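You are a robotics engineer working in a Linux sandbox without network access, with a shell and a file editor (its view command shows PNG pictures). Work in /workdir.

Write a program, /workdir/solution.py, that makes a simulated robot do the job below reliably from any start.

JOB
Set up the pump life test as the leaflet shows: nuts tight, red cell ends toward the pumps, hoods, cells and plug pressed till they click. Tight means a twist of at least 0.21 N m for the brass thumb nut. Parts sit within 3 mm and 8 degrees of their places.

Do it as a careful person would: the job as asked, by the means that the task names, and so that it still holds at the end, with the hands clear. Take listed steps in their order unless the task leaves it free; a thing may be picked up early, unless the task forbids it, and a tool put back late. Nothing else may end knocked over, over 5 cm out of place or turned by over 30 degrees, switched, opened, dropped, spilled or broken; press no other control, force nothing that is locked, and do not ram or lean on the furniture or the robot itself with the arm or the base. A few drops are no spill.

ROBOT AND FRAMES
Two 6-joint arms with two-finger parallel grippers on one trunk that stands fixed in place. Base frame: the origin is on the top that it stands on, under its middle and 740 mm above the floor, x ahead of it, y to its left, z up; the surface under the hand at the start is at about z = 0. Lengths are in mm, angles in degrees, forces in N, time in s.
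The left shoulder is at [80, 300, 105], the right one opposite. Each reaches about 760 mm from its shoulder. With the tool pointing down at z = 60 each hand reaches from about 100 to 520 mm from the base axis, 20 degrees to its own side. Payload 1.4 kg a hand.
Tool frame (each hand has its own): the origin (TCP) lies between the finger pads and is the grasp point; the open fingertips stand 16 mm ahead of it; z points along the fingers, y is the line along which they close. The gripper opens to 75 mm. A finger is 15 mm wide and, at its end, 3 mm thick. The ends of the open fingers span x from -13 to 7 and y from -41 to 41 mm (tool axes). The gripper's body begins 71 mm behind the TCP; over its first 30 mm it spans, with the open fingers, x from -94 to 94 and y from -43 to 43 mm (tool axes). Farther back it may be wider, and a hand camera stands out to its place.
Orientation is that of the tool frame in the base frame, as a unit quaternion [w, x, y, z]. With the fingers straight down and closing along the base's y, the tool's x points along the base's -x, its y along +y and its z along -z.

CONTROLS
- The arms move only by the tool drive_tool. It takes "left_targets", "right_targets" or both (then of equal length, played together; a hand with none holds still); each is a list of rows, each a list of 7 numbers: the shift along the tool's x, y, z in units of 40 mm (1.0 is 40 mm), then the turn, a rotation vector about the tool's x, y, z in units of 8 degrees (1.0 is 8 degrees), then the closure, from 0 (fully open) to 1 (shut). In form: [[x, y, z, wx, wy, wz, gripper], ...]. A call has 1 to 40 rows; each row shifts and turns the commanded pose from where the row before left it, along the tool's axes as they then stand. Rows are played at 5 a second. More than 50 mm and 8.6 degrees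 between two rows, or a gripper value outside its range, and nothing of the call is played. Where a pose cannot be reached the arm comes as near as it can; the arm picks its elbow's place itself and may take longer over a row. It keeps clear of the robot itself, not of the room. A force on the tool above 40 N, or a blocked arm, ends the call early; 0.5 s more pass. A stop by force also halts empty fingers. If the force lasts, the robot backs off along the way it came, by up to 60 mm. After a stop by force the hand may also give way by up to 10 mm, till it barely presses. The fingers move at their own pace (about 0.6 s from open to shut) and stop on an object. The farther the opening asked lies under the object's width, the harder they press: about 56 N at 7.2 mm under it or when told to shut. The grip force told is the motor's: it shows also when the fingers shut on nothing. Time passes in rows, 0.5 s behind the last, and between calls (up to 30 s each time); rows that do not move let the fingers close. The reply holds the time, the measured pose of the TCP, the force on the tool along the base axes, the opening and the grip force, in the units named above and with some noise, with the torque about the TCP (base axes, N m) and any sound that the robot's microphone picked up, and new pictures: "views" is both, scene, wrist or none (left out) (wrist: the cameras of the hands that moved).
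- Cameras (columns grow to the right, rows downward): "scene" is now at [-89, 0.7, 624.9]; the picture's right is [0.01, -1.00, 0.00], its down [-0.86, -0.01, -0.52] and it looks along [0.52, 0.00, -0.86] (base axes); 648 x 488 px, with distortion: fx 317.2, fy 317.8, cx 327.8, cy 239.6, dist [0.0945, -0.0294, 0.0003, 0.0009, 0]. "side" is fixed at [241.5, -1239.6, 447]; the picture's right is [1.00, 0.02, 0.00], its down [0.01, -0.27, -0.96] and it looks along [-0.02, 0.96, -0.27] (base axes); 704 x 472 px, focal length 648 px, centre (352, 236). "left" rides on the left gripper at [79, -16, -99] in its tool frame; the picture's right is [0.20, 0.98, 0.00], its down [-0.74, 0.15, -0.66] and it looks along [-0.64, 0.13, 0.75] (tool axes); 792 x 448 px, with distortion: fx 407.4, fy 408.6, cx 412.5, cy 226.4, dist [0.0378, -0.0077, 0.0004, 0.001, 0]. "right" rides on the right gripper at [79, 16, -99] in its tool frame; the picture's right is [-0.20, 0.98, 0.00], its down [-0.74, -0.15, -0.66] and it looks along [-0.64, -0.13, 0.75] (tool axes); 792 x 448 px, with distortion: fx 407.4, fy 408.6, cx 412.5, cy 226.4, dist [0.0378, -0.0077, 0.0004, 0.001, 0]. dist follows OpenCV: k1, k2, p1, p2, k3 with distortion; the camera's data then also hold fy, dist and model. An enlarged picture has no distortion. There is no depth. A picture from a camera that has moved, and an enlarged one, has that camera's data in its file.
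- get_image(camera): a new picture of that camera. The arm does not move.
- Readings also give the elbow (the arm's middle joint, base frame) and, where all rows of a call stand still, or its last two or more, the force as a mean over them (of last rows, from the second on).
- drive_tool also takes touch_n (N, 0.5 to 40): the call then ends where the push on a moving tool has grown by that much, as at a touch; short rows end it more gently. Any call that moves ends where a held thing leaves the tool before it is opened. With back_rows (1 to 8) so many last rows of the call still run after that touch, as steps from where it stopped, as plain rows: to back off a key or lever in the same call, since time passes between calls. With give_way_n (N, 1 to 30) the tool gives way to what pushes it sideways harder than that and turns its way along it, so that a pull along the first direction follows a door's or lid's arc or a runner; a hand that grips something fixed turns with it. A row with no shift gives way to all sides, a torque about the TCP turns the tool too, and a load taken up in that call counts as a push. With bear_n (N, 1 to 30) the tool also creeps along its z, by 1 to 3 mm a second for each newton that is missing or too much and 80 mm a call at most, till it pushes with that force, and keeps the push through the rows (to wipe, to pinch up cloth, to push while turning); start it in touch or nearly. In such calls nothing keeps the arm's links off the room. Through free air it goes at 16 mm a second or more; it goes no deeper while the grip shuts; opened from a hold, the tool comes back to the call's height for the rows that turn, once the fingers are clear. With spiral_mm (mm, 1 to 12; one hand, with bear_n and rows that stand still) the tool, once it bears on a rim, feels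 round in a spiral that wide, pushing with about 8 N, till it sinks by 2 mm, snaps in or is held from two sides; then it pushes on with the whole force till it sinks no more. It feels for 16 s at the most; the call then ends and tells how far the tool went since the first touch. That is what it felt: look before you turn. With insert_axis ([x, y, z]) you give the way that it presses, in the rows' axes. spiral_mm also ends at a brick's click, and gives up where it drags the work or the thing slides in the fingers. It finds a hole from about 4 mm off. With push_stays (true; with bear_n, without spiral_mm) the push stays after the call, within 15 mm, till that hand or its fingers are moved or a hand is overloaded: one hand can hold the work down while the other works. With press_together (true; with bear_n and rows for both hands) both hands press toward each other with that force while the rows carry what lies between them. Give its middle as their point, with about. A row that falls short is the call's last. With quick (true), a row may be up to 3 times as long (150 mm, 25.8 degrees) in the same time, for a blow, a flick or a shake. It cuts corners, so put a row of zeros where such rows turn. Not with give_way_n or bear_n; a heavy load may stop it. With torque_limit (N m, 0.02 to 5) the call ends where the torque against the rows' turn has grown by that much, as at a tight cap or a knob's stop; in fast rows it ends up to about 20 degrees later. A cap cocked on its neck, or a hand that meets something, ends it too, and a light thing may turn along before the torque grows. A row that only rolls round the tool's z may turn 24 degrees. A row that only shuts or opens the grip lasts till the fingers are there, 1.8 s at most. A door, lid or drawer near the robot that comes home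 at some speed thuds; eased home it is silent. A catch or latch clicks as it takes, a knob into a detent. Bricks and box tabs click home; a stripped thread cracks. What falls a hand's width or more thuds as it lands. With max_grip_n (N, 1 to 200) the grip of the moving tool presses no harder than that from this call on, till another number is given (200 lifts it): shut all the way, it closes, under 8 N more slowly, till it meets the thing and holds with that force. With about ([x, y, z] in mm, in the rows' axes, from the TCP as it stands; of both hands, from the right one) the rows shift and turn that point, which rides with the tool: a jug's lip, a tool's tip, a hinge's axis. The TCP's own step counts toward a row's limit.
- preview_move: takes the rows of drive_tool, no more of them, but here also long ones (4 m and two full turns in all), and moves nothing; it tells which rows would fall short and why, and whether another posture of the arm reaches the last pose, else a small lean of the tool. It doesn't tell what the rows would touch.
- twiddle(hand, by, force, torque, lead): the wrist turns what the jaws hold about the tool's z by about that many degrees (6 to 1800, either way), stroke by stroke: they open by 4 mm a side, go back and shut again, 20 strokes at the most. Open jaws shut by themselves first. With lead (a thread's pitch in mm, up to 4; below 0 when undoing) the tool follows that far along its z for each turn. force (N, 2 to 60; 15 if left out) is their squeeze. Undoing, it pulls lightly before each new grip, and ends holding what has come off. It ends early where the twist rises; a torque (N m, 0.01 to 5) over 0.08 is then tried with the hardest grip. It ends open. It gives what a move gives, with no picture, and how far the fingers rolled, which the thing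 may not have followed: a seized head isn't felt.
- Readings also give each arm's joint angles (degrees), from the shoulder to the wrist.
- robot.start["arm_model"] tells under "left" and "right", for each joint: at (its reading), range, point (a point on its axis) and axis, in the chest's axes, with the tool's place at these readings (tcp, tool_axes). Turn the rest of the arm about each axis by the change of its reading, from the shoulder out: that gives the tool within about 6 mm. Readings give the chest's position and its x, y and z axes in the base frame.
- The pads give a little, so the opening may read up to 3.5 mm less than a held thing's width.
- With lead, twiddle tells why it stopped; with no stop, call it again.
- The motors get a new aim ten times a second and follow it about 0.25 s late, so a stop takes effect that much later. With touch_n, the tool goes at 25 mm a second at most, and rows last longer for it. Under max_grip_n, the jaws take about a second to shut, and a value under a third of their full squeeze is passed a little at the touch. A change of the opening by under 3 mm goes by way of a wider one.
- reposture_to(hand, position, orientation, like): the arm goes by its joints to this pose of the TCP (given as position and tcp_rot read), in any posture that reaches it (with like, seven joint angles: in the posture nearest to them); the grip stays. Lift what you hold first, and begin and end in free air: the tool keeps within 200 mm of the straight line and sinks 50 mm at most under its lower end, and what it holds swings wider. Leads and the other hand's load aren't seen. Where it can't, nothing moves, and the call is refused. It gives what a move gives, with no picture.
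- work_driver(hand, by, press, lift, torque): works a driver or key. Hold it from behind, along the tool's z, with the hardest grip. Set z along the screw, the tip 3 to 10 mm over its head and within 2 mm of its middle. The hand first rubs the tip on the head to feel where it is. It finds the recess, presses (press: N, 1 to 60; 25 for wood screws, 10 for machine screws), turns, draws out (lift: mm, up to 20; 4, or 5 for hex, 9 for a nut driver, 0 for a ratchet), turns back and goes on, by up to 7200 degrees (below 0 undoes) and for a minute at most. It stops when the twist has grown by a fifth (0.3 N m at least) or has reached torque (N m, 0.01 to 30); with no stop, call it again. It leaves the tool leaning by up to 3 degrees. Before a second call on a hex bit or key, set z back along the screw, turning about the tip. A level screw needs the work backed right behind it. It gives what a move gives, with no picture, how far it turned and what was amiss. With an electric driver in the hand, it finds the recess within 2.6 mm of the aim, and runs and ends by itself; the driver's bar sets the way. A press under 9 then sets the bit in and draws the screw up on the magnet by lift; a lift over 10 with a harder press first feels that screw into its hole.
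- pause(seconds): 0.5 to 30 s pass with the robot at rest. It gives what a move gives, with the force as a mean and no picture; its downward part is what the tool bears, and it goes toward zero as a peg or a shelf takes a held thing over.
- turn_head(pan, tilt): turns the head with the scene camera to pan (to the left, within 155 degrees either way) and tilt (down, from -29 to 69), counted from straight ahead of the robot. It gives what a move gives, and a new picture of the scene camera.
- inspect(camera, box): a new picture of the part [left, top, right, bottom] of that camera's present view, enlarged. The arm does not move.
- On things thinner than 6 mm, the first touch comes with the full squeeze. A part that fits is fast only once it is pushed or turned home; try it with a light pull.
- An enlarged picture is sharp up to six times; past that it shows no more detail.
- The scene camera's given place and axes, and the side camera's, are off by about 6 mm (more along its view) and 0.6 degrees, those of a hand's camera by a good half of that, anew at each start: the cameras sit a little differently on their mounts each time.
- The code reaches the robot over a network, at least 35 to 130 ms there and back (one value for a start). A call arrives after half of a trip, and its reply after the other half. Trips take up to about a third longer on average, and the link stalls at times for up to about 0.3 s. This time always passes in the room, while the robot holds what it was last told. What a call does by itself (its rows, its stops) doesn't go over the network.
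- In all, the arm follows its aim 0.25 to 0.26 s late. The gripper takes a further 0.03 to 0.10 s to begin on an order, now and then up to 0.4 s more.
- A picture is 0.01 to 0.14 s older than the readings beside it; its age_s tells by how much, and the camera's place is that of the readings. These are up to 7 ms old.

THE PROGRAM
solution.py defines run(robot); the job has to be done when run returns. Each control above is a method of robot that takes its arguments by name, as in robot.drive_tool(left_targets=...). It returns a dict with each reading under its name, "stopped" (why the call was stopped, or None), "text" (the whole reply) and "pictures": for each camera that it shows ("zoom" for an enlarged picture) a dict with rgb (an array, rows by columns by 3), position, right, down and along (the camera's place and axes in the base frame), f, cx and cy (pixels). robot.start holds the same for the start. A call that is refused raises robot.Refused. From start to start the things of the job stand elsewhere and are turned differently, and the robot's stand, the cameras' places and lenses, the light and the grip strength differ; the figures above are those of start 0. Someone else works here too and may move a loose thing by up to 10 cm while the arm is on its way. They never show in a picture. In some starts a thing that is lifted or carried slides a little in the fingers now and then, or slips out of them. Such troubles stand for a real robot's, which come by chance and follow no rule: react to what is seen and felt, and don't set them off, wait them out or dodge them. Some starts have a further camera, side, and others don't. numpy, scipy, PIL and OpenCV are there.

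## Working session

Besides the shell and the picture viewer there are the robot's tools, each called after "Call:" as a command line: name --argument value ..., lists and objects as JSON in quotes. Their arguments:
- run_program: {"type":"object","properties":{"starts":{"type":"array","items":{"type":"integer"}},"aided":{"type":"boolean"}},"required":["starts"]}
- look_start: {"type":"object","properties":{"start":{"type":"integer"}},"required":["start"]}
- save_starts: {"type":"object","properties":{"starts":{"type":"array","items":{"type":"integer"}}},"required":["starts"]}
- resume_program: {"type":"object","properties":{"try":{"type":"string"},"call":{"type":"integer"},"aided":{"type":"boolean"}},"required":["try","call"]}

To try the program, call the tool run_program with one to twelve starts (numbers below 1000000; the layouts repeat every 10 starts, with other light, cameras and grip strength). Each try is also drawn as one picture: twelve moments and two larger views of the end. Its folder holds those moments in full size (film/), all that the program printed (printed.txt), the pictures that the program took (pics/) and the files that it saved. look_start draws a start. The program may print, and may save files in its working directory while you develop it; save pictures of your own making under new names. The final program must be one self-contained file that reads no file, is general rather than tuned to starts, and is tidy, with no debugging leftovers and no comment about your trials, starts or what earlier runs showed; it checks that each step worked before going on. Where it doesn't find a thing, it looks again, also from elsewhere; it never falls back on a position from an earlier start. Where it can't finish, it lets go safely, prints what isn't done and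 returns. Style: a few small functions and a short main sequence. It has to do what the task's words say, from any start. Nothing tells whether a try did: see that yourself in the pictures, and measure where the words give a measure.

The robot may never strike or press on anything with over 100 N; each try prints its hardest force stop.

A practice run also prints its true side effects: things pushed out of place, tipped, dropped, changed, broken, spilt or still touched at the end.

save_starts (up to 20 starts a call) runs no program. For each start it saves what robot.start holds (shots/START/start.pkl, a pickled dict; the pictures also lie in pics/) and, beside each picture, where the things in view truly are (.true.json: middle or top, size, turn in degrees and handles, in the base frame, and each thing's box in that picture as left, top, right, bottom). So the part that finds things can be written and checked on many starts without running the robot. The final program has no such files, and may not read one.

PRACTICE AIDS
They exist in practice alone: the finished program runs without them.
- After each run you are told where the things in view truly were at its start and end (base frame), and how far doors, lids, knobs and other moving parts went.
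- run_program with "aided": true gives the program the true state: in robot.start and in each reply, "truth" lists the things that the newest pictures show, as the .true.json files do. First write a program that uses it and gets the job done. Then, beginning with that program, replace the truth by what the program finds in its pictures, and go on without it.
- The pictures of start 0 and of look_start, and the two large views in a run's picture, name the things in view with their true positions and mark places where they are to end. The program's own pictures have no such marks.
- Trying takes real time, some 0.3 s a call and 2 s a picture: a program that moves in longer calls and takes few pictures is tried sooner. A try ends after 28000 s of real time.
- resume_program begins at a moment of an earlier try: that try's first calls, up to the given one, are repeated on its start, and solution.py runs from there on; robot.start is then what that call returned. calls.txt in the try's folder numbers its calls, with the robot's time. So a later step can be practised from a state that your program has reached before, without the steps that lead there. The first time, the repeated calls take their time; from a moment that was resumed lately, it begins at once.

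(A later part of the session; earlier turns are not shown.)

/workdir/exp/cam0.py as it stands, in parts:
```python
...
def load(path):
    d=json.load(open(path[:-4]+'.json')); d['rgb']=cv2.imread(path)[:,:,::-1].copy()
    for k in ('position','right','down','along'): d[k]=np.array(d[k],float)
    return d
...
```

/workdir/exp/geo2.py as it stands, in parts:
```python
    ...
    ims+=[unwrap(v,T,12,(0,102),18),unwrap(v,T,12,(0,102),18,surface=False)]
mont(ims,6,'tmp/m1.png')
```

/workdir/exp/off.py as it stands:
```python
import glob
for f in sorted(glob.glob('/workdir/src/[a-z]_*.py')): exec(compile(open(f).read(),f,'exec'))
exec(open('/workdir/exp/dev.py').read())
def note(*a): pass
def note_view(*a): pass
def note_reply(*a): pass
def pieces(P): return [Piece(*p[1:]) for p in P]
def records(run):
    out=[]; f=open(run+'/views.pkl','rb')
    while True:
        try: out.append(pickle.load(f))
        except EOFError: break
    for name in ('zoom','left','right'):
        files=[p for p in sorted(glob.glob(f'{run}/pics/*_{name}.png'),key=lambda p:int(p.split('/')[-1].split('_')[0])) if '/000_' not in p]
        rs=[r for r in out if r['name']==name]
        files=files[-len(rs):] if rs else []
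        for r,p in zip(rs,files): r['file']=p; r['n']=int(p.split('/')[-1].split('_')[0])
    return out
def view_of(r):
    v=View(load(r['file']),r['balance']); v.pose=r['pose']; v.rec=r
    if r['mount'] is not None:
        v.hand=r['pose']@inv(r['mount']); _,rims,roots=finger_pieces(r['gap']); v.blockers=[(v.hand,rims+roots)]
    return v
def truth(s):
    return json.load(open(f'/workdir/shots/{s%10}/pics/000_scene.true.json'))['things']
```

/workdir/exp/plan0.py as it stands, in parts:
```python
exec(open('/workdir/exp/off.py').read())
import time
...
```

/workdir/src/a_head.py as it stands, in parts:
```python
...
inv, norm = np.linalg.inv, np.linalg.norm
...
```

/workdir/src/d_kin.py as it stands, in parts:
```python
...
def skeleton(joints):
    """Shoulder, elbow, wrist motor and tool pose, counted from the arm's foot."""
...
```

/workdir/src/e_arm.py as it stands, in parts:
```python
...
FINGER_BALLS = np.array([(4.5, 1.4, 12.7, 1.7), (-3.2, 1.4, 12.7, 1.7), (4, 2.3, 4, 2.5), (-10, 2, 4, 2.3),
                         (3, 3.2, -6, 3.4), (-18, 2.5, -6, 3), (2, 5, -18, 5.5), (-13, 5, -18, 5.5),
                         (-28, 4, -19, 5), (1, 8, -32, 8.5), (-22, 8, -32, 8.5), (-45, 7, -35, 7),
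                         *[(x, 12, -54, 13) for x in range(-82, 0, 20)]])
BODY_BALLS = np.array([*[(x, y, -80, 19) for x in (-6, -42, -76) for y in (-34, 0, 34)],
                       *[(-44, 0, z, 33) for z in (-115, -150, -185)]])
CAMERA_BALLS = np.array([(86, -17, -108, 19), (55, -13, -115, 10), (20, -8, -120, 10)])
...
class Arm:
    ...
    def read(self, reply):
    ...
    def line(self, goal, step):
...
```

```bash
cd /workdir && cat runs/011_*/log.txt | cut -c1-200; python3 - <<'E'
exec(open('/workdir/exp/off.py').read())
import collections,re
R=sum([pickle.load(open(f,'rb')) for f in glob.glob('runs/011_*/probe.pkl')],[])
for t,n in collections.Counter(re.sub(r'[-\d.]+','#',t)[:330] for r,q,t in R).most_common(7): print(n,t)
E
```

```text
[11 28s 22r] A [ 0.04  0.15  0.1  -0.06  0.01  0.01] [0.08 0.16 0.19 0.15 0.09 0.11]
[21 48s 37r] B [ 0.01 -0.03  0.27 -0.14  0.03  0.03] [0.08 0.11 0.11 0.13 0.11 0.09]
[31 82s 65r] C [ 0.04 -0.07  0.18 -0.03  0.02  0.05] [0.09 0.12 0.13 0.09 0.09 0.12]
[41 106s 80r] D [ 0.02  0.06  0.05 -0.02  0.07  0.09] [0.07 0.12 0.15 0.11 0.12 0.09]
[51 140s 104r] E [ 0.02  0.11  0.01 -0.01  0.13 -0.1 ] [0.08 0.11 0.2  0.13 0.1  0.08]
[59 154s 113r] side [ 0.41 -0.49  0.54 -0.58  0.34  0.19] [0.09 0.14 0.23 0.26 0.11 0.12]
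[67 169s 123r] side [-0.28  0.74 -0.57  0.41 -0.38 -0.5 ] [0.07 0.13 0.13 0.14 0.07 0.11]
[138 171s 136r] END
[11 27s 20r] A [ 0.06  0.16  0.05 -0.05  0.04 -0.03] [0.04 0.09 0.13 0.12 0.05 0.08]
[21 47s 33r] B [ 0.09  0.1   0.16 -0.02  0.    0.04] [0.1  0.16 0.13 0.14 0.1  0.09]
[31 80s 60r] C [ 0.04 -0.04  0.14 -0.02  0.05  0.08] [0.08 0.1  0.15 0.12 0.09 0.06]
[41 104s 78r] D [ 0.06  0.07 -0.02  0.    0.01  0.03] [0.06 0.13 0.13 0.13 0.08 0.08]
[51 137s 100r] E [ 0.03  0.16 -0.02 -0.1   0.11 -0.12] [0.05 0.1  0.1  0.11 0.11 0.07]
[59 151s 112r] side [ 0.44 -0.28  0.31 -0.49  0.24  0.15] [0.08 0.17 0.17 0.18 0.11 0.11]
[67 165s 122r] side [-0.26  0.87 -0.73  0.57 -0.33 -0.5 ] [0.06 0.19 0.23 0.23 0.11 0.08]
[138 167s 132r] END
[11 28s 21r] A [ 0.13  0.09  0.25 -0.17  0.02  0.  ] [0.07 0.09 0.18 0.13 0.09 0.1 ]
[21 48s 36r] B [ 0.01  0.04  0.12 -0.11  0.09  0.09] [0.07 0.13 0.12 0.1  0.08 0.1 ]
[31 82s 60r] C [ 0.05  0.02  0.08 -0.01  0.04  0.1 ] [0.08 0.12 0.16 0.19 0.09 0.07]
[41 107s 77r] D [ 0.07  0.15 -0.13  0.08  0.02  0.06] [0.14 0.18 0.17 0.12 0.1  0.1 ]
[51 141s 102r] E [ 0.08  0.17  0.02 -0.07  0.11 -0.01] [0.08 0.19 0.24 0.2  0.1  0.1 ]
[59 155s 114r] side [ 0.39 -0.46  0.5  -0.47  0.31  0.17] [0.1  0.17 0.32 0.29 0.15 0.12]
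[67 170s 125r] side [-0.23  0.96 -0.73  0.44 -0.52 -0.49] [0.14 0.11 0.17 0.19 0.12 0.09]
[138 172s 139r] END
105 every row is in reach
62 right hand would fall short: row # (row #: the arm would meet the robot's body; short by # mm and # degrees; no clear posture reaches the last pose from here; it does with the tool turned by [#, #, #] degrees about the base axes)
43 right hand would fall short: row # (row #: the arm would meet the robot's body; short by # mm and # degrees; no clear posture reaches the last pose from here)
```

```bash
cd /workdir && cat > exp/self0.py <<'E'
exec(open('/workdir/exp/off.py').read())
import re
R=sum([pickle.load(open(f,'rb')) for f in glob.glob('runs/011_*/probe.pkl')],[])
ok=np.array(['every row' in t for r,q,t in R]); X=np.array([r for r,q,t in R])
im=np.full((620,1500,3),255,np.uint8)
for (r,z,yaw,L),o in zip(X,ok):
    p=int(np.digitize(L,[-12,12])); c=(int(p*500+250+yaw*1.8),int(600-(r-50)*4))
    cv2.putText(im,'%d/%d'%(L,z),(c[0]-15,c[1]),0,.38,(0,140,0) if o else (0,0,255),1)
for r in range(60,200,20): cv2.putText(im,str(r),(0,600-(r-50)*4),0,.4,(0,0,0),1); cv2.line(im,(25,600-(r-50)*4),(1500,600-(r-50)*4),(220,220,220),1)
for p in range(3): cv2.line(im,(p*500+250,0),(p*500+250,620),(200,200,200),1);cv2.line(im,(p*500,0),(p*500,620),(0,0,0),1)
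cv2.imwrite('tmp/m1.png',im)
E
python3 exp/self0.py
```

```text
(no output)
```

View /workdir/tmp/m1.png

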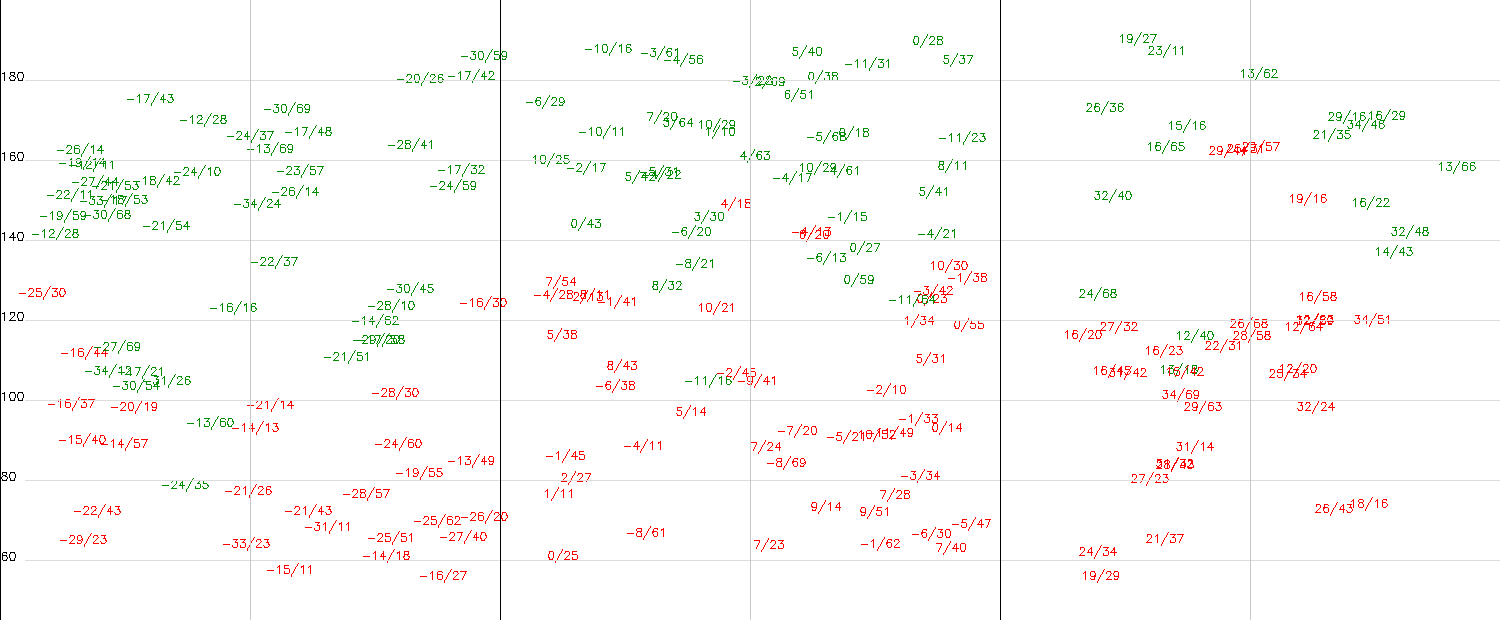

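```bash
cd /workdir && cat >> exp/self0.py <<'E'
from scipy.optimize import minimize, differential_evolution
S=[skeleton(q) for r,q,t in R]; SH=np.array([s[0] for s in S]); EL=np.array([s[1] for s in S]); T=np.array([s[3] for s in S])
def seg(P,A,B):
    d=(B-A)[:,None]; t=np.clip(((P-A[:,None])*d).sum(-1)/(d*d).sum(-1),0,1); return norm(P-A[:,None]-t[...,None]*d,axis=-1)
def W(b): return np.einsum('nij,kj->nki',T[:,:3,:3],b[:,:3])+T[:,None,:3,3]
f=FINGER_BALLS+[0,37.5,0,0]
G=dict(finger=np.r_[f,f*[1,-1,1,1]],body=BODY_BALLS[:9],motor=BODY_BALLS[9:],cam=CAMERA_BALLS*[1,-1,1,1])
Z=np.zeros_like(SH)
D=np.array([(seg(W(b),A,B)-b[:,3]).min(1) for b in G.values() for A,B in ((SH,EL),(Z,Z+[0,0,60]))]).T
print(D[ok].min(0))
m=(D-D[ok].min(0)).min(1); print('refused but passed',(m[~ok]>=0).sum(), np.c_[X,m][(~ok)&(m>=0)].round(0))
def marg(p):
    b=np.array([[p[0],p[1],p[2],0],[p[0],-p[1],p[2],0]]); b=np.linspace(b[0],b[1],9)
    d1=seg(W(b),SH,EL).min(1)-p[3]
    d2=seg(W(np.array([[p[4],p[5],p[6],0]])),SH,EL).min(1)-p[7]
    return np.minimum(np.minimum(d1,d2),D[:,:2].min(1)-p[8])
r=differential_evolution(lambda p:np.logaddexp(0,-marg(p)*np.where(ok,1,-1)/2).sum(),[(-70,-10),(0,110),(-120,-50),(30,130),(50,110),(0,40),(-130,-80),(40,120),(0,80)],seed=1,maxiter=120,popsize=10)
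m=marg(r.x); print(r.x,r.fun,'errors',((m>0)!=ok).sum(),np.c_[X,m,ok][(m>0)!=ok].round(0))
E
python3 exp/self0.py
```

```text
[ 45.91  48.85  38.46  66.21  72.39 110.82  41.57  79.68]
refused but passed 5 [[ 97.  19. -69. -20.   2.]
 [124.  24. 101.  -0.   1.]
 [101.  31.  75. -29.   0.]
 [125.  14. -90.   2.   5.]
 [125.  11. -86.   9.   4.]]
[ -10.     60.88  -73.45   54.6    69.71   16.57 -130.     71.65   46.1 ] 8.087464379350338 errors 4 [[ 97.  19. -69. -20.   1.   0.]
 [101.  31.  75. -29.   0.   0.]
 [126.  69. -87.  24.  -0.   1.]
 [112.  69. -79. -27.  -0.   1.]]
```

```bash
cd /workdir && wc -l src/*.py tools/*.py exp/*.py && cat src/a_head.py src/b_shapes.py
```

```text
   89 src/a_head.py
  162 src/b_shapes.py
  159 src/c_vision.py
  107 src/d_kin.py
   31 src/dev_log.py
  307 src/e_arm.py
  129 src/f_bench.py
   83 src/g_plan.py
  148 src/h_job.py
    8 tools/build.py
   17 tools/mont.py
   25 exp/arm0.py
   15 exp/cam0.py
   15 exp/det.py
   52 exp/dev.py
   19 exp/fric.py
   29 exp/fric2.py
   36 exp/geo.py
   17 exp/geo2.py
   30 exp/geo3.py
   25 exp/geo4.py
   31 exp/kin0.py
   25 exp/off.py
   19 exp/plan0.py
   29 exp/self0.py
   40 exp/shapes0.py
   28 exp/survey.py
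    8 exp/survey2.py
 1683 total
"""Sets up the pump life test: sockets, pumps, clamp bar, nuts, hoods, cells, plug.

Things are located by fitting their outlines to the pictures. The fixture is the reference for
all cameras and for the arms' joint errors. Units are mm, degrees and N; a pose is a 4 x 4 matrix.
"""
import copy
import itertools
from dataclasses import dataclass
from typing import Callable

import cv2
import numpy as np
from scipy.ndimage import gaussian_filter1d
from scipy.optimize import least_squares
from scipy.spatial import ConvexHull
from scipy.spatial.transform import Rotation

inv, norm = np.linalg.inv, np.linalg.norm


class Failed(Exception):
    """A step did not work."""


# ---------------------------------------------------------------- poses

UP = np.array([0.0, 0.0, 1.0])
DOWN = np.diag([-1.0, 1.0, -1.0])


def pose(place=(0, 0, 0), axes=np.eye(3)):
    result = np.eye(4)
    result[:3, :3], result[:3, 3] = axes, place
    return result


def turn(vector):
    return cv2.Rodrigues(np.radians(np.asarray(vector, float)))[0]


def turn_vector(axes):
    return Rotation.from_matrix(axes).as_rotvec(degrees=True)


def apply(frame, points):
    return np.asarray(points, float) @ frame[:3, :3].T + frame[:3, 3]


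def nudged(frame, change):
    """The pose shifted along, and turned in place about, the base axes."""
    return pose(frame[:3, 3] + change[:3], turn(change[3:]) @ frame[:3, :3])


def change_to(goal, frame):
    return np.r_[goal[:3, 3] - frame[:3, 3], turn_vector(goal[:3, :3] @ frame[:3, :3].T)]


def raised(frame, height):
    return pose(UP * height) @ frame


def spun(frame, yaw):
    return frame @ pose(axes=turn(UP * yaw))


def level(frame, height=0):
    """The pose set flat, at that height."""
    return pose([*frame[:2, 3], height], turn(UP * bearing(frame[:3, 0])))


def attitude(yaw, lean=0):
    """Tool axes: fingers down, their tips swung ahead by lean, all turned left by yaw."""
    return turn([0, 0, yaw]) @ turn([0, -lean, 0]) @ DOWN


def bearing(vector):
    return np.degrees(np.arctan2(vector[1], vector[0]))


def angle_between(a, b):
    return np.degrees(np.arctan2(norm(np.cross(a, b)), a @ b))


def swing(a, b):
    """The shortest turn that takes direction a to direction b."""
    axis = np.cross(a, b)
    return turn(axis / (norm(axis) + 1e-12) * angle_between(a, b))


# ---------------------------------------------------------------- shapes

# Colour cues: weights on red, green and blue whose sum is larger inside an outline than outside.
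LIGHT = np.array([0.5, 0.3, 0.2])
DARK = np.array([-0.1, -0.35, -0.55])
RED = np.array([0.7, -0.7, 0.0])
WARM = np.array([0.7, 0.0, -0.7])
GREEN = np.array([-0.7, 1.0, -0.5])
BLUE = np.array([-0.6, 0.1, 0.6])
GREY = np.array([0.8, 0.0, -0.4])


class Piece:
    """A convex piece of a thing. With a cue its outline is looked for; if solid it blocks."""

    def __init__(self, points, cue=None, solid=True):
        self.points, self.cue = np.array(points, float), cue
        self.middle = self.points.mean(0)
        self.radius = norm(self.points - self.middle, axis=1).max()
        self.faces = np.unique(ConvexHull(self.points).equations.round(4), axis=0) if solid else None

    def hull(self):
        """Points spread over its sides, from its first end face to its last."""
        first, last = np.split(self.points, 2) if len(self.points) == 8 else (self.points[:36:4], self.points[-36::4])
        return np.linspace(first, last, 2 + int(norm(first[0] - last[0]) / 12)).reshape(-1, 3)


def box(xs, ys, zs):
    return np.array(list(itertools.product(xs, ys, zs)), float)


def lathe(profile, x=0, y=0):
    """Points on upright circles, each given as (radius, height)."""
    angles = np.radians(np.arange(0, 360, 10))
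    return np.concatenate([np.c_[x + r * np.cos(angles), y + r * np.sin(angles), np.full(36, z)]
                           for r, z in profile])


# The fixture's frame lies under the middle of its plate, x from the cell holders to the pumps.
STATIONS, POSTS, PUMP_ROW, PIN = (75, 25, -25, -75), (124, -124), 40, (-40, -124)


def fixture_pieces():
    pieces = [Piece(box((-79.7, 79.9), (-149.8, 149.8), (0, 11.8)), GREY),
              Piece(lathe([(13, 12), (13, 14.6)], *PIN), DARK),
              Piece(lathe([(4.8, 14.6), (4.8, 23.6), (2.8, 25.6)], *PIN), WARM)]
    for y in STATIONS:
        sides = (y - 11, y + 11)
        pieces += [Piece(np.r_[box((-9.8, 1.8), sides, (12, 27.2)), box((-7.8, 1.8), sides, [29.2])], RED),
                   Piece(box((-67, -9.8), sides, (12, 14.6)), DARK),
                   Piece(box((-67, -63), sides, (12, 29)), DARK),
                   Piece(lathe([(21.3, 17.3)], PUMP_ROW, y), LIGHT, solid=False)]
        pieces += [Piece(box(xs, (y + 7.5 * s, y + 11 * s), (12, 25)))
                   for s in (1, -1) for xs in ((-67, -53), (-19, -9.8))]
    for y in POSTS:
        pieces += [Piece(lathe([(9, 12), (9, 80)], PUMP_ROW, y)),
                   Piece(lathe([(9, 80)], PUMP_ROW, y), GREY, solid=False),
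                   Piece(lathe([(4, 80), (4, 103.5), (2.5, 105)], PUMP_ROW, y))]
    return pieces


def finger_pieces(gap):
    """The fingers in the tool frame."""
    tip = np.r_[box((6.2, -4.8), (-0.1, 2.6), [14.1]), box([6.35], (-0.1, 6.3), [-6.85]),
                box([-23.3], (-0.1, 4), [-6.85])]
    rim = np.r_[box((7, -6), (-0.7, 3.5), [15]), box((7.5, -25), (-0.7, 7.5), [-7])]
    root = np.r_[box((8, -26), (-1, 8), [-5]), box((10, -80), (-1, 27), (-48, -80))]
    return [[Piece((points + [0, gap / 2, 0]) * [1, side, 1], cue) for side in (1, -1)]
            for points, cue in ((tip, DARK), (rim, None), (root, None))]


FIXTURE = fixture_pieces()
LEAFLET = Piece(np.r_[box((212, 400), (-150, 300), [0]), box([400], (-150, 300), [265])])  # behind the fixture
ROBOT = [Piece(np.r_[lathe([(55, 0)]), lathe([(30, 400)], -80)]),  # the head's mast and the arms' feet
         *[Piece(lathe([(40, 0), (40, 75)], 60, y)) for y in (300, -300)],
         *[Piece(box((24, 96), (y - 100, y + 100), (0, 8))) for y in (300, -300)]]
PAD = np.array([-1.0, 0.0, 9.0])  # the point between the fingertips that grips


@dataclass(eq=False)
class Kind:
    """A sort of part. Its frame lies under its middle, a cell's on its axis; lengths run along x."""
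    name: str
    pieces: list
    masks: Callable  # from red, green and blue to masks, one of which shows its coloured patch
    patch: tuple  # that patch's height, and its least and greatest area
    width: float  # between the fingers
    tips: float  # how far down the fingertips reach
    seats: list  # its places on the fixture
    depth: float  # how far it is lowered into such a place
    rests: tuple = (0, 12)  # the heights at which it may wait, the usual one first
    round: bool = True
    leans: tuple = (22, 32, 12, 0, -15, -30)  # of the fingers that grip it, the best first
    clicks: bool = False

    def __post_init__(self):
        self.bulk = np.concatenate([piece.hull() for piece in self.pieces if piece.faces is not None])
        self.height = self.bulk[:, 2].max()

    def grasp(self, yaw, lean):
        """The hand's pose in the part's frame."""
        axes = attitude(yaw, lean)
        lowest = ((box((6.2, -4.8), [0], [14.1]) - PAD) @ axes[2]).min()
        return pose(UP * (self.tips - lowest) - axes @ PAD, axes)


@dataclass(eq=False)
class Part:
    kind: Kind
    pose: np.ndarray


def row(x, ys, z, yaw=0):
    return [pose([x, y, z], turn(UP * yaw)) for y in ys]


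SOCKET = Kind(
    "socket",
    [Piece(lathe([(16.4, 0), (17, 9), (17, 25.7)]), DARK), Piece(lathe([(12.7, 25.9)]), -LIGHT, solid=False)],
    lambda r, g, b: [(r < level) & (b < 1.35 * r + 6) & (r < 1.5 * b + 6) for level in (22, 36, 85)],
    patch=(15, 300, 2200), width=34, tips=10, seats=row(PUMP_ROW, STATIONS[::-1], 12), depth=6)
PUMP = Kind(
    "pump",
    [Piece(lathe([(12, 0), (12, 22.3)])), Piece(lathe([(12.3, 22.3), (12.3, 32.8)]), GREEN),
     Piece(lathe([(12.3, 32.8), (12.5, 51.9)]), LIGHT), Piece(lathe([(12.5, 51.9), (12.5, 53.9)]), DARK),
     Piece(lathe([(12.5, 53.9), (12.5, 61)]), LIGHT), Piece(lathe([(8, 61), (8, 94)]))],
    lambda r, g, b: [(g > 1.6 * r) & (g > 1.35 * b)],
    patch=(27, 60, 600), width=24.5, tips=39, seats=row(PUMP_ROW, STATIONS[::-1], 18), depth=20, rests=(8, 0))
BAR = Kind(
    "bar",
    [Piece(box((-137.8, 137.8), (-20.8, 20.8), (0, 6.7)), WARM),
     *[Piece(lathe([(19.1, 6.7), (19.1, 11.8)], x), -WARM) for x in STATIONS],
     *[Piece(lathe([(4.5, 6.9)], x), -WARM, solid=False) for x in POSTS]],
    lambda r, g, b: [cv2.morphologyEx(np.uint8((r > 1.5 * g) & (g > 1.6 * b)), cv2.MORPH_CLOSE, np.ones((9, 9)))],
    patch=(7, 5000, 16000), width=42, tips=-5, seats=row(PUMP_ROW, [0], 80, 90), depth=33, rests=(14, 0),
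    round=False, leans=(22, 30, 38, 46))
NUT = Kind(
    "nut",
    [Piece(lathe([(8.8, 0), (8.8, 5.1)])), Piece(lathe([(14, 5.1), (14, 15)]), WARM),
     Piece(lathe([(4.2, 15.2)]), -LIGHT, solid=False)],
    lambda r, g, b: [(g > 1.8 * b) & (r > g) & (r < 1.6 * g)],
    patch=(15, 250, 1300), width=28, tips=4, seats=row(PUMP_ROW, POSTS, 87), depth=18,
    leans=(0, 12, 24, -15, -30))
HOOD = Kind(
    "hood",
    [Piece(lathe([(14.55, 0), (14.55, 42.8)]), LIGHT), Piece(lathe([(14.6, 42.8), (14.6, 47.8), (12.4, 50)]), GREY)],
    lambda r, g, b: [np.minimum(r, b) > level for level in range(100, 240, 15)],
    patch=(45, 300, 2200), width=29, tips=28, seats=row(PUMP_ROW, STATIONS, 87), depth=26, clicks=True)
CELL = Kind(
    "cell",
    [Piece(np.roll(lathe([(7, -24.8), (7, 14.8)]), 1, 1), BLUE), Piece(np.roll(lathe([(7, 14.8), (7, 24)]), 1, 1), RED)],
    lambda r, g, b: [b - r > level for level in (60, 80, 100)],
    patch=(0, 200, 900), width=14.3, tips=-3.5, seats=row(-36, STATIONS, 21.8), depth=15, rests=(13.2, 7.2, 19.2),
    round=False, leans=(26, 32, 20, 10, 0), clicks=True)
PLUG = Kind(
    "plug",
    [Piece(lathe([(11, 0), (11, 21.8), (8.8, 24)]), RED)],
    lambda r, g, b: [(r > 2.3 * g) & (r > 2 * b) & (r > 50) & (g - b < 0.13 * r)],
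    patch=(14, 200, 1000), width=22, tips=7, seats=row(PIN[0], PIN[1:], 14.6), depth=11, clicks=True)
KINDS = (SOCKET, PUMP, BAR, NUT, HOOD, CELL, PLUG)  # in the leaflet's order
```

```bash
cd /workdir && cat src/c_vision.py src/d_kin.py
```

```text
# ---------------------------------------------------------------- outline fitting

class View:
    """A picture without distortion and colour cast, and its camera's pose."""

    def __init__(self, picture, balance=1.0):
        self.f = picture["f"]
        self.centre = np.array([picture["cx"], picture["cy"]]) - 0.5
        rgb = (np.asarray(picture["rgb"]) * balance).astype(np.float32)
        self.size = np.array(rgb.shape[1::-1])
        self.valid = np.ones(rgb.shape[:2], np.uint8)
        if picture.get("dist") is not None:
            ideal = np.array([[self.f, 0, self.centre[0]], [0, self.f, self.centre[1]], [0, 0, 1]])
            lens = ideal.copy()
            lens[1, 1] = picture.get("fy", self.f)
            maps = cv2.initUndistortRectifyMap(lens, np.array(picture["dist"], float), None, ideal,
                                               rgb.shape[1::-1], cv2.CV_32FC1)
            rgb = cv2.remap(rgb, *maps, cv2.INTER_CUBIC, borderMode=cv2.BORDER_REPLICATE)
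            self.valid = cv2.remap(self.valid, *maps, cv2.INTER_NEAREST)
        self.valid = cv2.erode(self.valid, np.ones((7, 7), np.uint8), borderValue=0)
        self.rgb = cv2.GaussianBlur(rgb, (0, 0), 0.7)
        axes = np.array([picture["right"], picture["down"], picture["along"]]).T
        self.stated = pose(picture["position"], Rotation.from_matrix(axes).as_matrix())
        self.pose = self.stated
        self.blockers = []

    def project(self, points):
        local = apply(inv(self.pose), points)
        return local[..., :2] / np.maximum(local[..., 2:], 1.0) * self.f + self.centre

    def ray(self, pixels):
        flat = (np.asarray(pixels, float) - self.centre) / self.f
        return np.concatenate([flat, np.ones_like(flat[..., :1])], -1) @ self.pose[:3, :3].T

    def at_height(self, pixels, height):
        ray = self.ray(pixels)
        return self.pose[:3, 3] + ray * (height - self.pose[2, 3]) / ray[..., 2:]

    def colours(self, pixels):
        return cv2.remap(self.rgb, pixels.astype(np.float32), None, cv2.INTER_LINEAR,
                         borderMode=cv2.BORDER_REPLICATE)

    def shows(self, pixels):
        columns, rows = np.clip(np.rint(pixels), 0, self.size - 1).astype(int).T
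        return self.valid[rows, columns].T > 0


def hidden(eye, points, frame, pieces):
    """Which points lie behind one of the solid pieces of a thing at that pose."""
    start, ends = apply(inv(frame), eye), apply(inv(frame), points)
    rays = ends - start
    lengths = norm(rays, axis=1)
    rays /= lengths[:, None]
    result = np.zeros(len(points), bool)
    for piece in pieces:
        if piece.faces is None:
            continue
        near = np.flatnonzero(norm(np.cross(rays, piece.middle - start), axis=1) < piece.radius)
        slope = rays[near] @ piece.faces[:, :3].T + 1e-12
        meets = -(piece.faces[:, :3] @ start + piece.faces[:, 3] + 0.15) / slope
        enters = np.where(slope < 0, meets, 0).max(1)
        leaves = np.where(slope > 0, meets, np.inf).min(1)
        result[near] |= enters < np.minimum(leaves, lengths[near])
    return result


def outline(view, frame, pieces, blockers=(), spacing=4.0):
    """Visible points on the pieces' outlines, with outward picture normals and colour cues."""
    rows = [np.zeros((0, 8))]
    for piece in pieces:
        corners = apply(frame, piece.points)
        if piece.cue is None or apply(inv(view.pose), corners)[:, 2].min() < 5:
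            continue
        pixels = view.project(corners)
        first = cv2.convexHull(pixels.astype(np.float32), returnPoints=False)[:, 0]
        second = np.roll(first, -1)
        sides = pixels[second] - pixels[first]
        lengths = norm(sides, axis=1) + 1e-9
        ends = np.cumsum(lengths)
        along = np.arange(spacing / 2, ends[-1], max(spacing, ends[-1] / 1500))
        side = np.searchsorted(ends, along)
        share = ((ends[side] - along) / lengths[side])[:, None]
        points = piece.points[first[side]] * share + piece.points[second[side]] * (1 - share)
        normals = (sides[:, ::-1] * [1, -1] / lengths[:, None])[side]
        rows.append(np.c_[points, normals, np.tile(piece.cue, (len(side), 1))])
    rows = np.concatenate(rows)
    rows = rows[view.shows(view.project(apply(frame, rows[:, :3])))]
    points = apply(frame, rows[:, :3])
    covered = np.zeros(len(rows), bool)
    for place, solids in [(frame, pieces), *view.blockers, *blockers]:
        covered |= hidden(view.pose[:3, 3], points, place, solids)
    rows = rows[~covered]
    return rows[:, :3], rows[:, 3:5], rows[:, 5:]


def best_shift(view, pixels, normals, cues, reach):
    """The shift in the picture, within reach pixels, that lays an outline on the most edges."""
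    every = max(1, len(pixels) // 250)
    pixels, normals, cues = pixels[::every], normals[::every], cues[::every]
    stride = max(1.0, reach / 22)
    steps = np.arange(-(reach // stride), reach // stride + 1) * stride
    shifts = np.stack(np.meshgrid(steps, steps), -1).reshape(-1, 2)
    places, across = pixels + shifts[:, None], normals * max(1.5, stride)
    contrast = np.einsum("snc,nc->sn", view.colours(places - across) - view.colours(places + across), cues)
    scores = np.tanh(np.maximum(contrast, 0) / 20).mean(1)
    return shifts[np.argmax(scores * (1 - 0.1 * (norm(shifts, axis=1) / reach) ** 2))]


def nearest_edges(view, pixels, normals, cues, reach):
    """For each outline point the edge along its normal, and how distinct it is, from 0 to 1."""
    steps = np.arange(-reach - 2, reach + 2.1, 0.5)
    profile = np.einsum("nsc,nc->ns", view.colours(pixels[:, None] + normals[:, None] * steps[:, None]), cues)
    fall = -2 * gaussian_filter1d(profile, 1.2, axis=1, order=1)
    peaks = (fall >= np.roll(fall, 1, 1)) & (fall > np.roll(fall, -1, 1)) & (abs(steps) <= reach)
    merit = np.sqrt(np.maximum(fall, 0)) * peaks * np.exp(-0.5 * (steps / reach) ** 2)
    best = np.clip(merit.argmax(1), 1, len(steps) - 2)
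    before, at, after = (fall[np.arange(len(best)), best + k] for k in (-1, 0, 1))
    offset = steps[best] + 0.25 * np.clip((after - before) / (2 * at - before - after + 1e-9), -1, 1)
    distinct = np.clip((at - 1.5) / 6, 0, 1) * (merit.max(1) > 0)
    return pixels + normals * offset[:, None], distinct


class Fit:
    """The pose at which a thing's outline matches the picture.

    spread is how far the guess may be off: six deviations along and about the base axes, or their
    covariance. support is the share of the outline found, certainty the inverse covariance won.
    """

    def __init__(self, view, guess, pieces, spread, reach, blockers=()):
        spread = np.asarray(spread, float)
        self.prior = inv(spread if spread.ndim == 2 else np.diag(spread ** 2))
        self.view, self.guess, self.pose = view, guess, guess
        self.support, self.count, self.certainty = 0.0, 0, np.zeros((6, 6))
        for stage, width in enumerate((7, 5, 3, 2, 2) if reach > 12 else (4, 3, 2, 2)):
            points, normals, cues = outline(view, self.pose, pieces, blockers)
            if len(points) < 12:
                self.support = 0.0
                return
            pixels = view.project(apply(self.pose, points))
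            if stage == 0 and reach:
                pixels = pixels + best_shift(view, pixels, normals, cues, reach)
            self.adjust(points, normals, *nearest_edges(view, pixels, normals, cues, width), width / 4)

    def adjust(self, points, normals, edges, distinct, tolerance):
        def misses(frame):
            return ((self.view.project(apply(frame, points)) - edges) * normals).sum(1)

        for slack in (30, 3, 1, 1, 1):
            miss = misses(self.pose)
            slopes = np.stack([misses(nudged(self.pose, step)) - miss for step in np.eye(6) * 0.01], 1) * 100
            weights = distinct / (1 + (miss / (tolerance * slack * 1.5)) ** 2) ** 2
            self.certainty = slopes.T @ (slopes * weights[:, None])
            pull = slopes.T @ (weights * miss) + self.prior @ change_to(self.pose, self.guess)
            self.pose = nudged(self.pose, -np.linalg.solve(self.certainty + self.prior, pull))
        found = (abs(misses(self.pose)) < 1.2) * np.minimum(3 * distinct, 1)
        self.support, self.count = found.mean(), found.sum()


# ---------------------------------------------------------------- kinematics

# Joints count from the upper arm upright, the forearm level and the fingers pointing down.
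LIMITS = np.array([[-148, 148], [-88, 118], [-88, 85], [-178, -2], [-88, 88], [-118, 118]])
STIFFNESS = np.array([80, 80, 80, 10, 10, 10])  # N m per radian
BACKLASH = np.array([0.16, 0.03, 0.015, 0, 0.06, 0.03])
WRIST = np.array([-44, 0, -166.3])  # in the tool frame


def skeleton(joints):
    """Shoulder, elbow, wrist motor and tool pose, counted from the arm's foot."""
    heading = turn(UP * joints[0])
    upper, fore, wrist = (heading @ turn([0, pitch, 0]) for pitch in np.cumsum(joints[1:4]))
    shoulder = heading @ [20, 0, 105]
    elbow = shoulder + upper @ [0, 0, 264]
    centre = elbow + fore @ [245, 0, 60] + wrist @ [0, 0, -74]
    axes = wrist @ turn([joints[4], 0, 0]) @ turn(UP * joints[5]) @ DOWN
    return shoulder, elbow, centre + wrist @ [68, 0, 0], pose(centre - axes @ WRIST, axes)


def tool_pose(joints):
    return skeleton(joints)[3]


def joints_at(tool):
    """Inverse of tool_pose. A pose beyond reach gives an elbow beyond its limit."""
    x, y, z = apply(tool, WRIST)
    heading = bearing((x, y))
    m = turn(-UP * heading) @ tool[:3, :3] @ DOWN
    pitch, sway, roll = np.arctan2(m[0, 2], m[2, 2]), -np.arcsin(m[1, 2]), np.arctan2(m[1, 0], m[1, 1])
    out, up = np.hypot(x, y) - 20 + 74 * np.sin(pitch), z - 105 + 74 * np.cos(pitch)
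    upper, fore, span = 264, np.hypot(245, 60), np.hypot(out, up)
    bend = np.arccos(np.clip((span ** 2 - upper ** 2 - fore ** 2) / (2 * upper * fore), -1, 1))
    shoulder = np.arctan2(out, up) - np.arctan2(fore * np.sin(bend), upper + fore * np.cos(bend))
    elbow = bend - np.arctan2(245, 60) if span < upper + fore - 12 else -np.pi
    return np.r_[heading, np.degrees([shoulder, elbow, pitch - shoulder - elbow, sway, roll])]


def leeway(joints):
    return min((joints - LIMITS[:, 0]).min(), (LIMITS[:, 1] - joints).min())


def sag(joints):
    """How far the arm's own weight bends each joint beyond its reading."""
    shoulder, fore, pitch = np.radians(np.cumsum(joints[1:4]))
    sway = np.radians(joints[4])
    at_wrist = 0.15 * np.cos(pitch) - (1.02 + 0.51 * np.cos(sway)) * np.sin(pitch)
    at_elbow = at_wrist + 4.9 * np.cos(fore) + 1.4 * np.sin(fore)
    return np.array([0, 0.04 * (at_elbow + 8.4 * np.sin(shoulder)), 0.04 * at_elbow, 0.55 * at_wrist,
                     -0.46 * np.cos(pitch) * np.sin(sway), 0])


def lead_for(joints, point, force):
    """How far the aim must lead the soft joints to exert a force at a point of the tool."""
    here = apply(tool_pose(joints), point)
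    levers = np.array([apply(tool_pose(joints + step), point) - here for step in np.eye(6) * 0.01])
    return np.degrees(levers / 1000 / np.radians(0.01) @ force / STIFFNESS)


class Calibration:
    """Where an arm truly is: errors of its foot, its camera's mount, its joint zeros and its sag."""

    USUAL = np.r_[15, 12, 2, 0.2, 1, 0.3, 5, 5, 5, 0.4, 0.4, 0.4, 1, 1, 1, 3, 3, 4, [0.25] * 6]

    def __init__(self, side):
        self.stand = pose([60, 300 * side, 0])
        axes = [[0.2028 * side, -0.7388, -0.6426], [0.9792, 0.153 * side, 0.1332 * side], [0, -0.6563, 0.7545]]
        self.bracket = pose([78.9, -16.4 * side, -100.15], Rotation.from_matrix(axes).as_matrix())
        self.adopt(np.zeros(24))

    def adopt(self, errors):
        self.errors = errors
        self.foot, self.mount = nudged(self.stand, errors[:6]), nudged(self.bracket, errors[6:12])

    def bias(self, joints):
        return self.errors[12:18] + (1 + self.errors[18:]) * sag(joints)

    def tool(self, joints):
        return self.foot @ tool_pose(joints + self.bias(joints))

    def joints(self, tool):
        true = joints_at(inv(self.foot) @ tool)
        return true - self.bias(true - self.errors[12:18])

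    def reading(self, view):
        """The joint readings that belong to a picture of the hand's camera."""
        return joints_at(inv(self.stand) @ view.stated @ inv(self.bracket))

    def solve(self, fixture, fits, fingers=None):
        """Fit the errors to sightings of the fixture and of the fingertips."""
        seen = [(fit.view.joints, inv(fit.view.pose) @ fit.pose,
                 np.linalg.cholesky(inv(4 * inv(fit.certainty) + np.diag([0.1] * 3 + [0.003] * 3))).T)
                for fit in fits]

        def misses(errors):
            self.adopt(errors)
            parts = [errors / self.USUAL]
            for joints, relative, weight in seen:
                miss = weight @ change_to(self.tool(joints) @ self.mount @ relative, fixture)
                parts.append(miss / (1 + miss @ miss / 25) ** 0.25)
            if fingers:
                parts.append(4 * (self.mount @ inv(fingers.view.pose) @ fingers.pose)[:3, 3])
            return np.concatenate(parts)

        self.adopt(least_squares(misses, self.errors, x_scale=self.USUAL, max_nfev=25).x)
```

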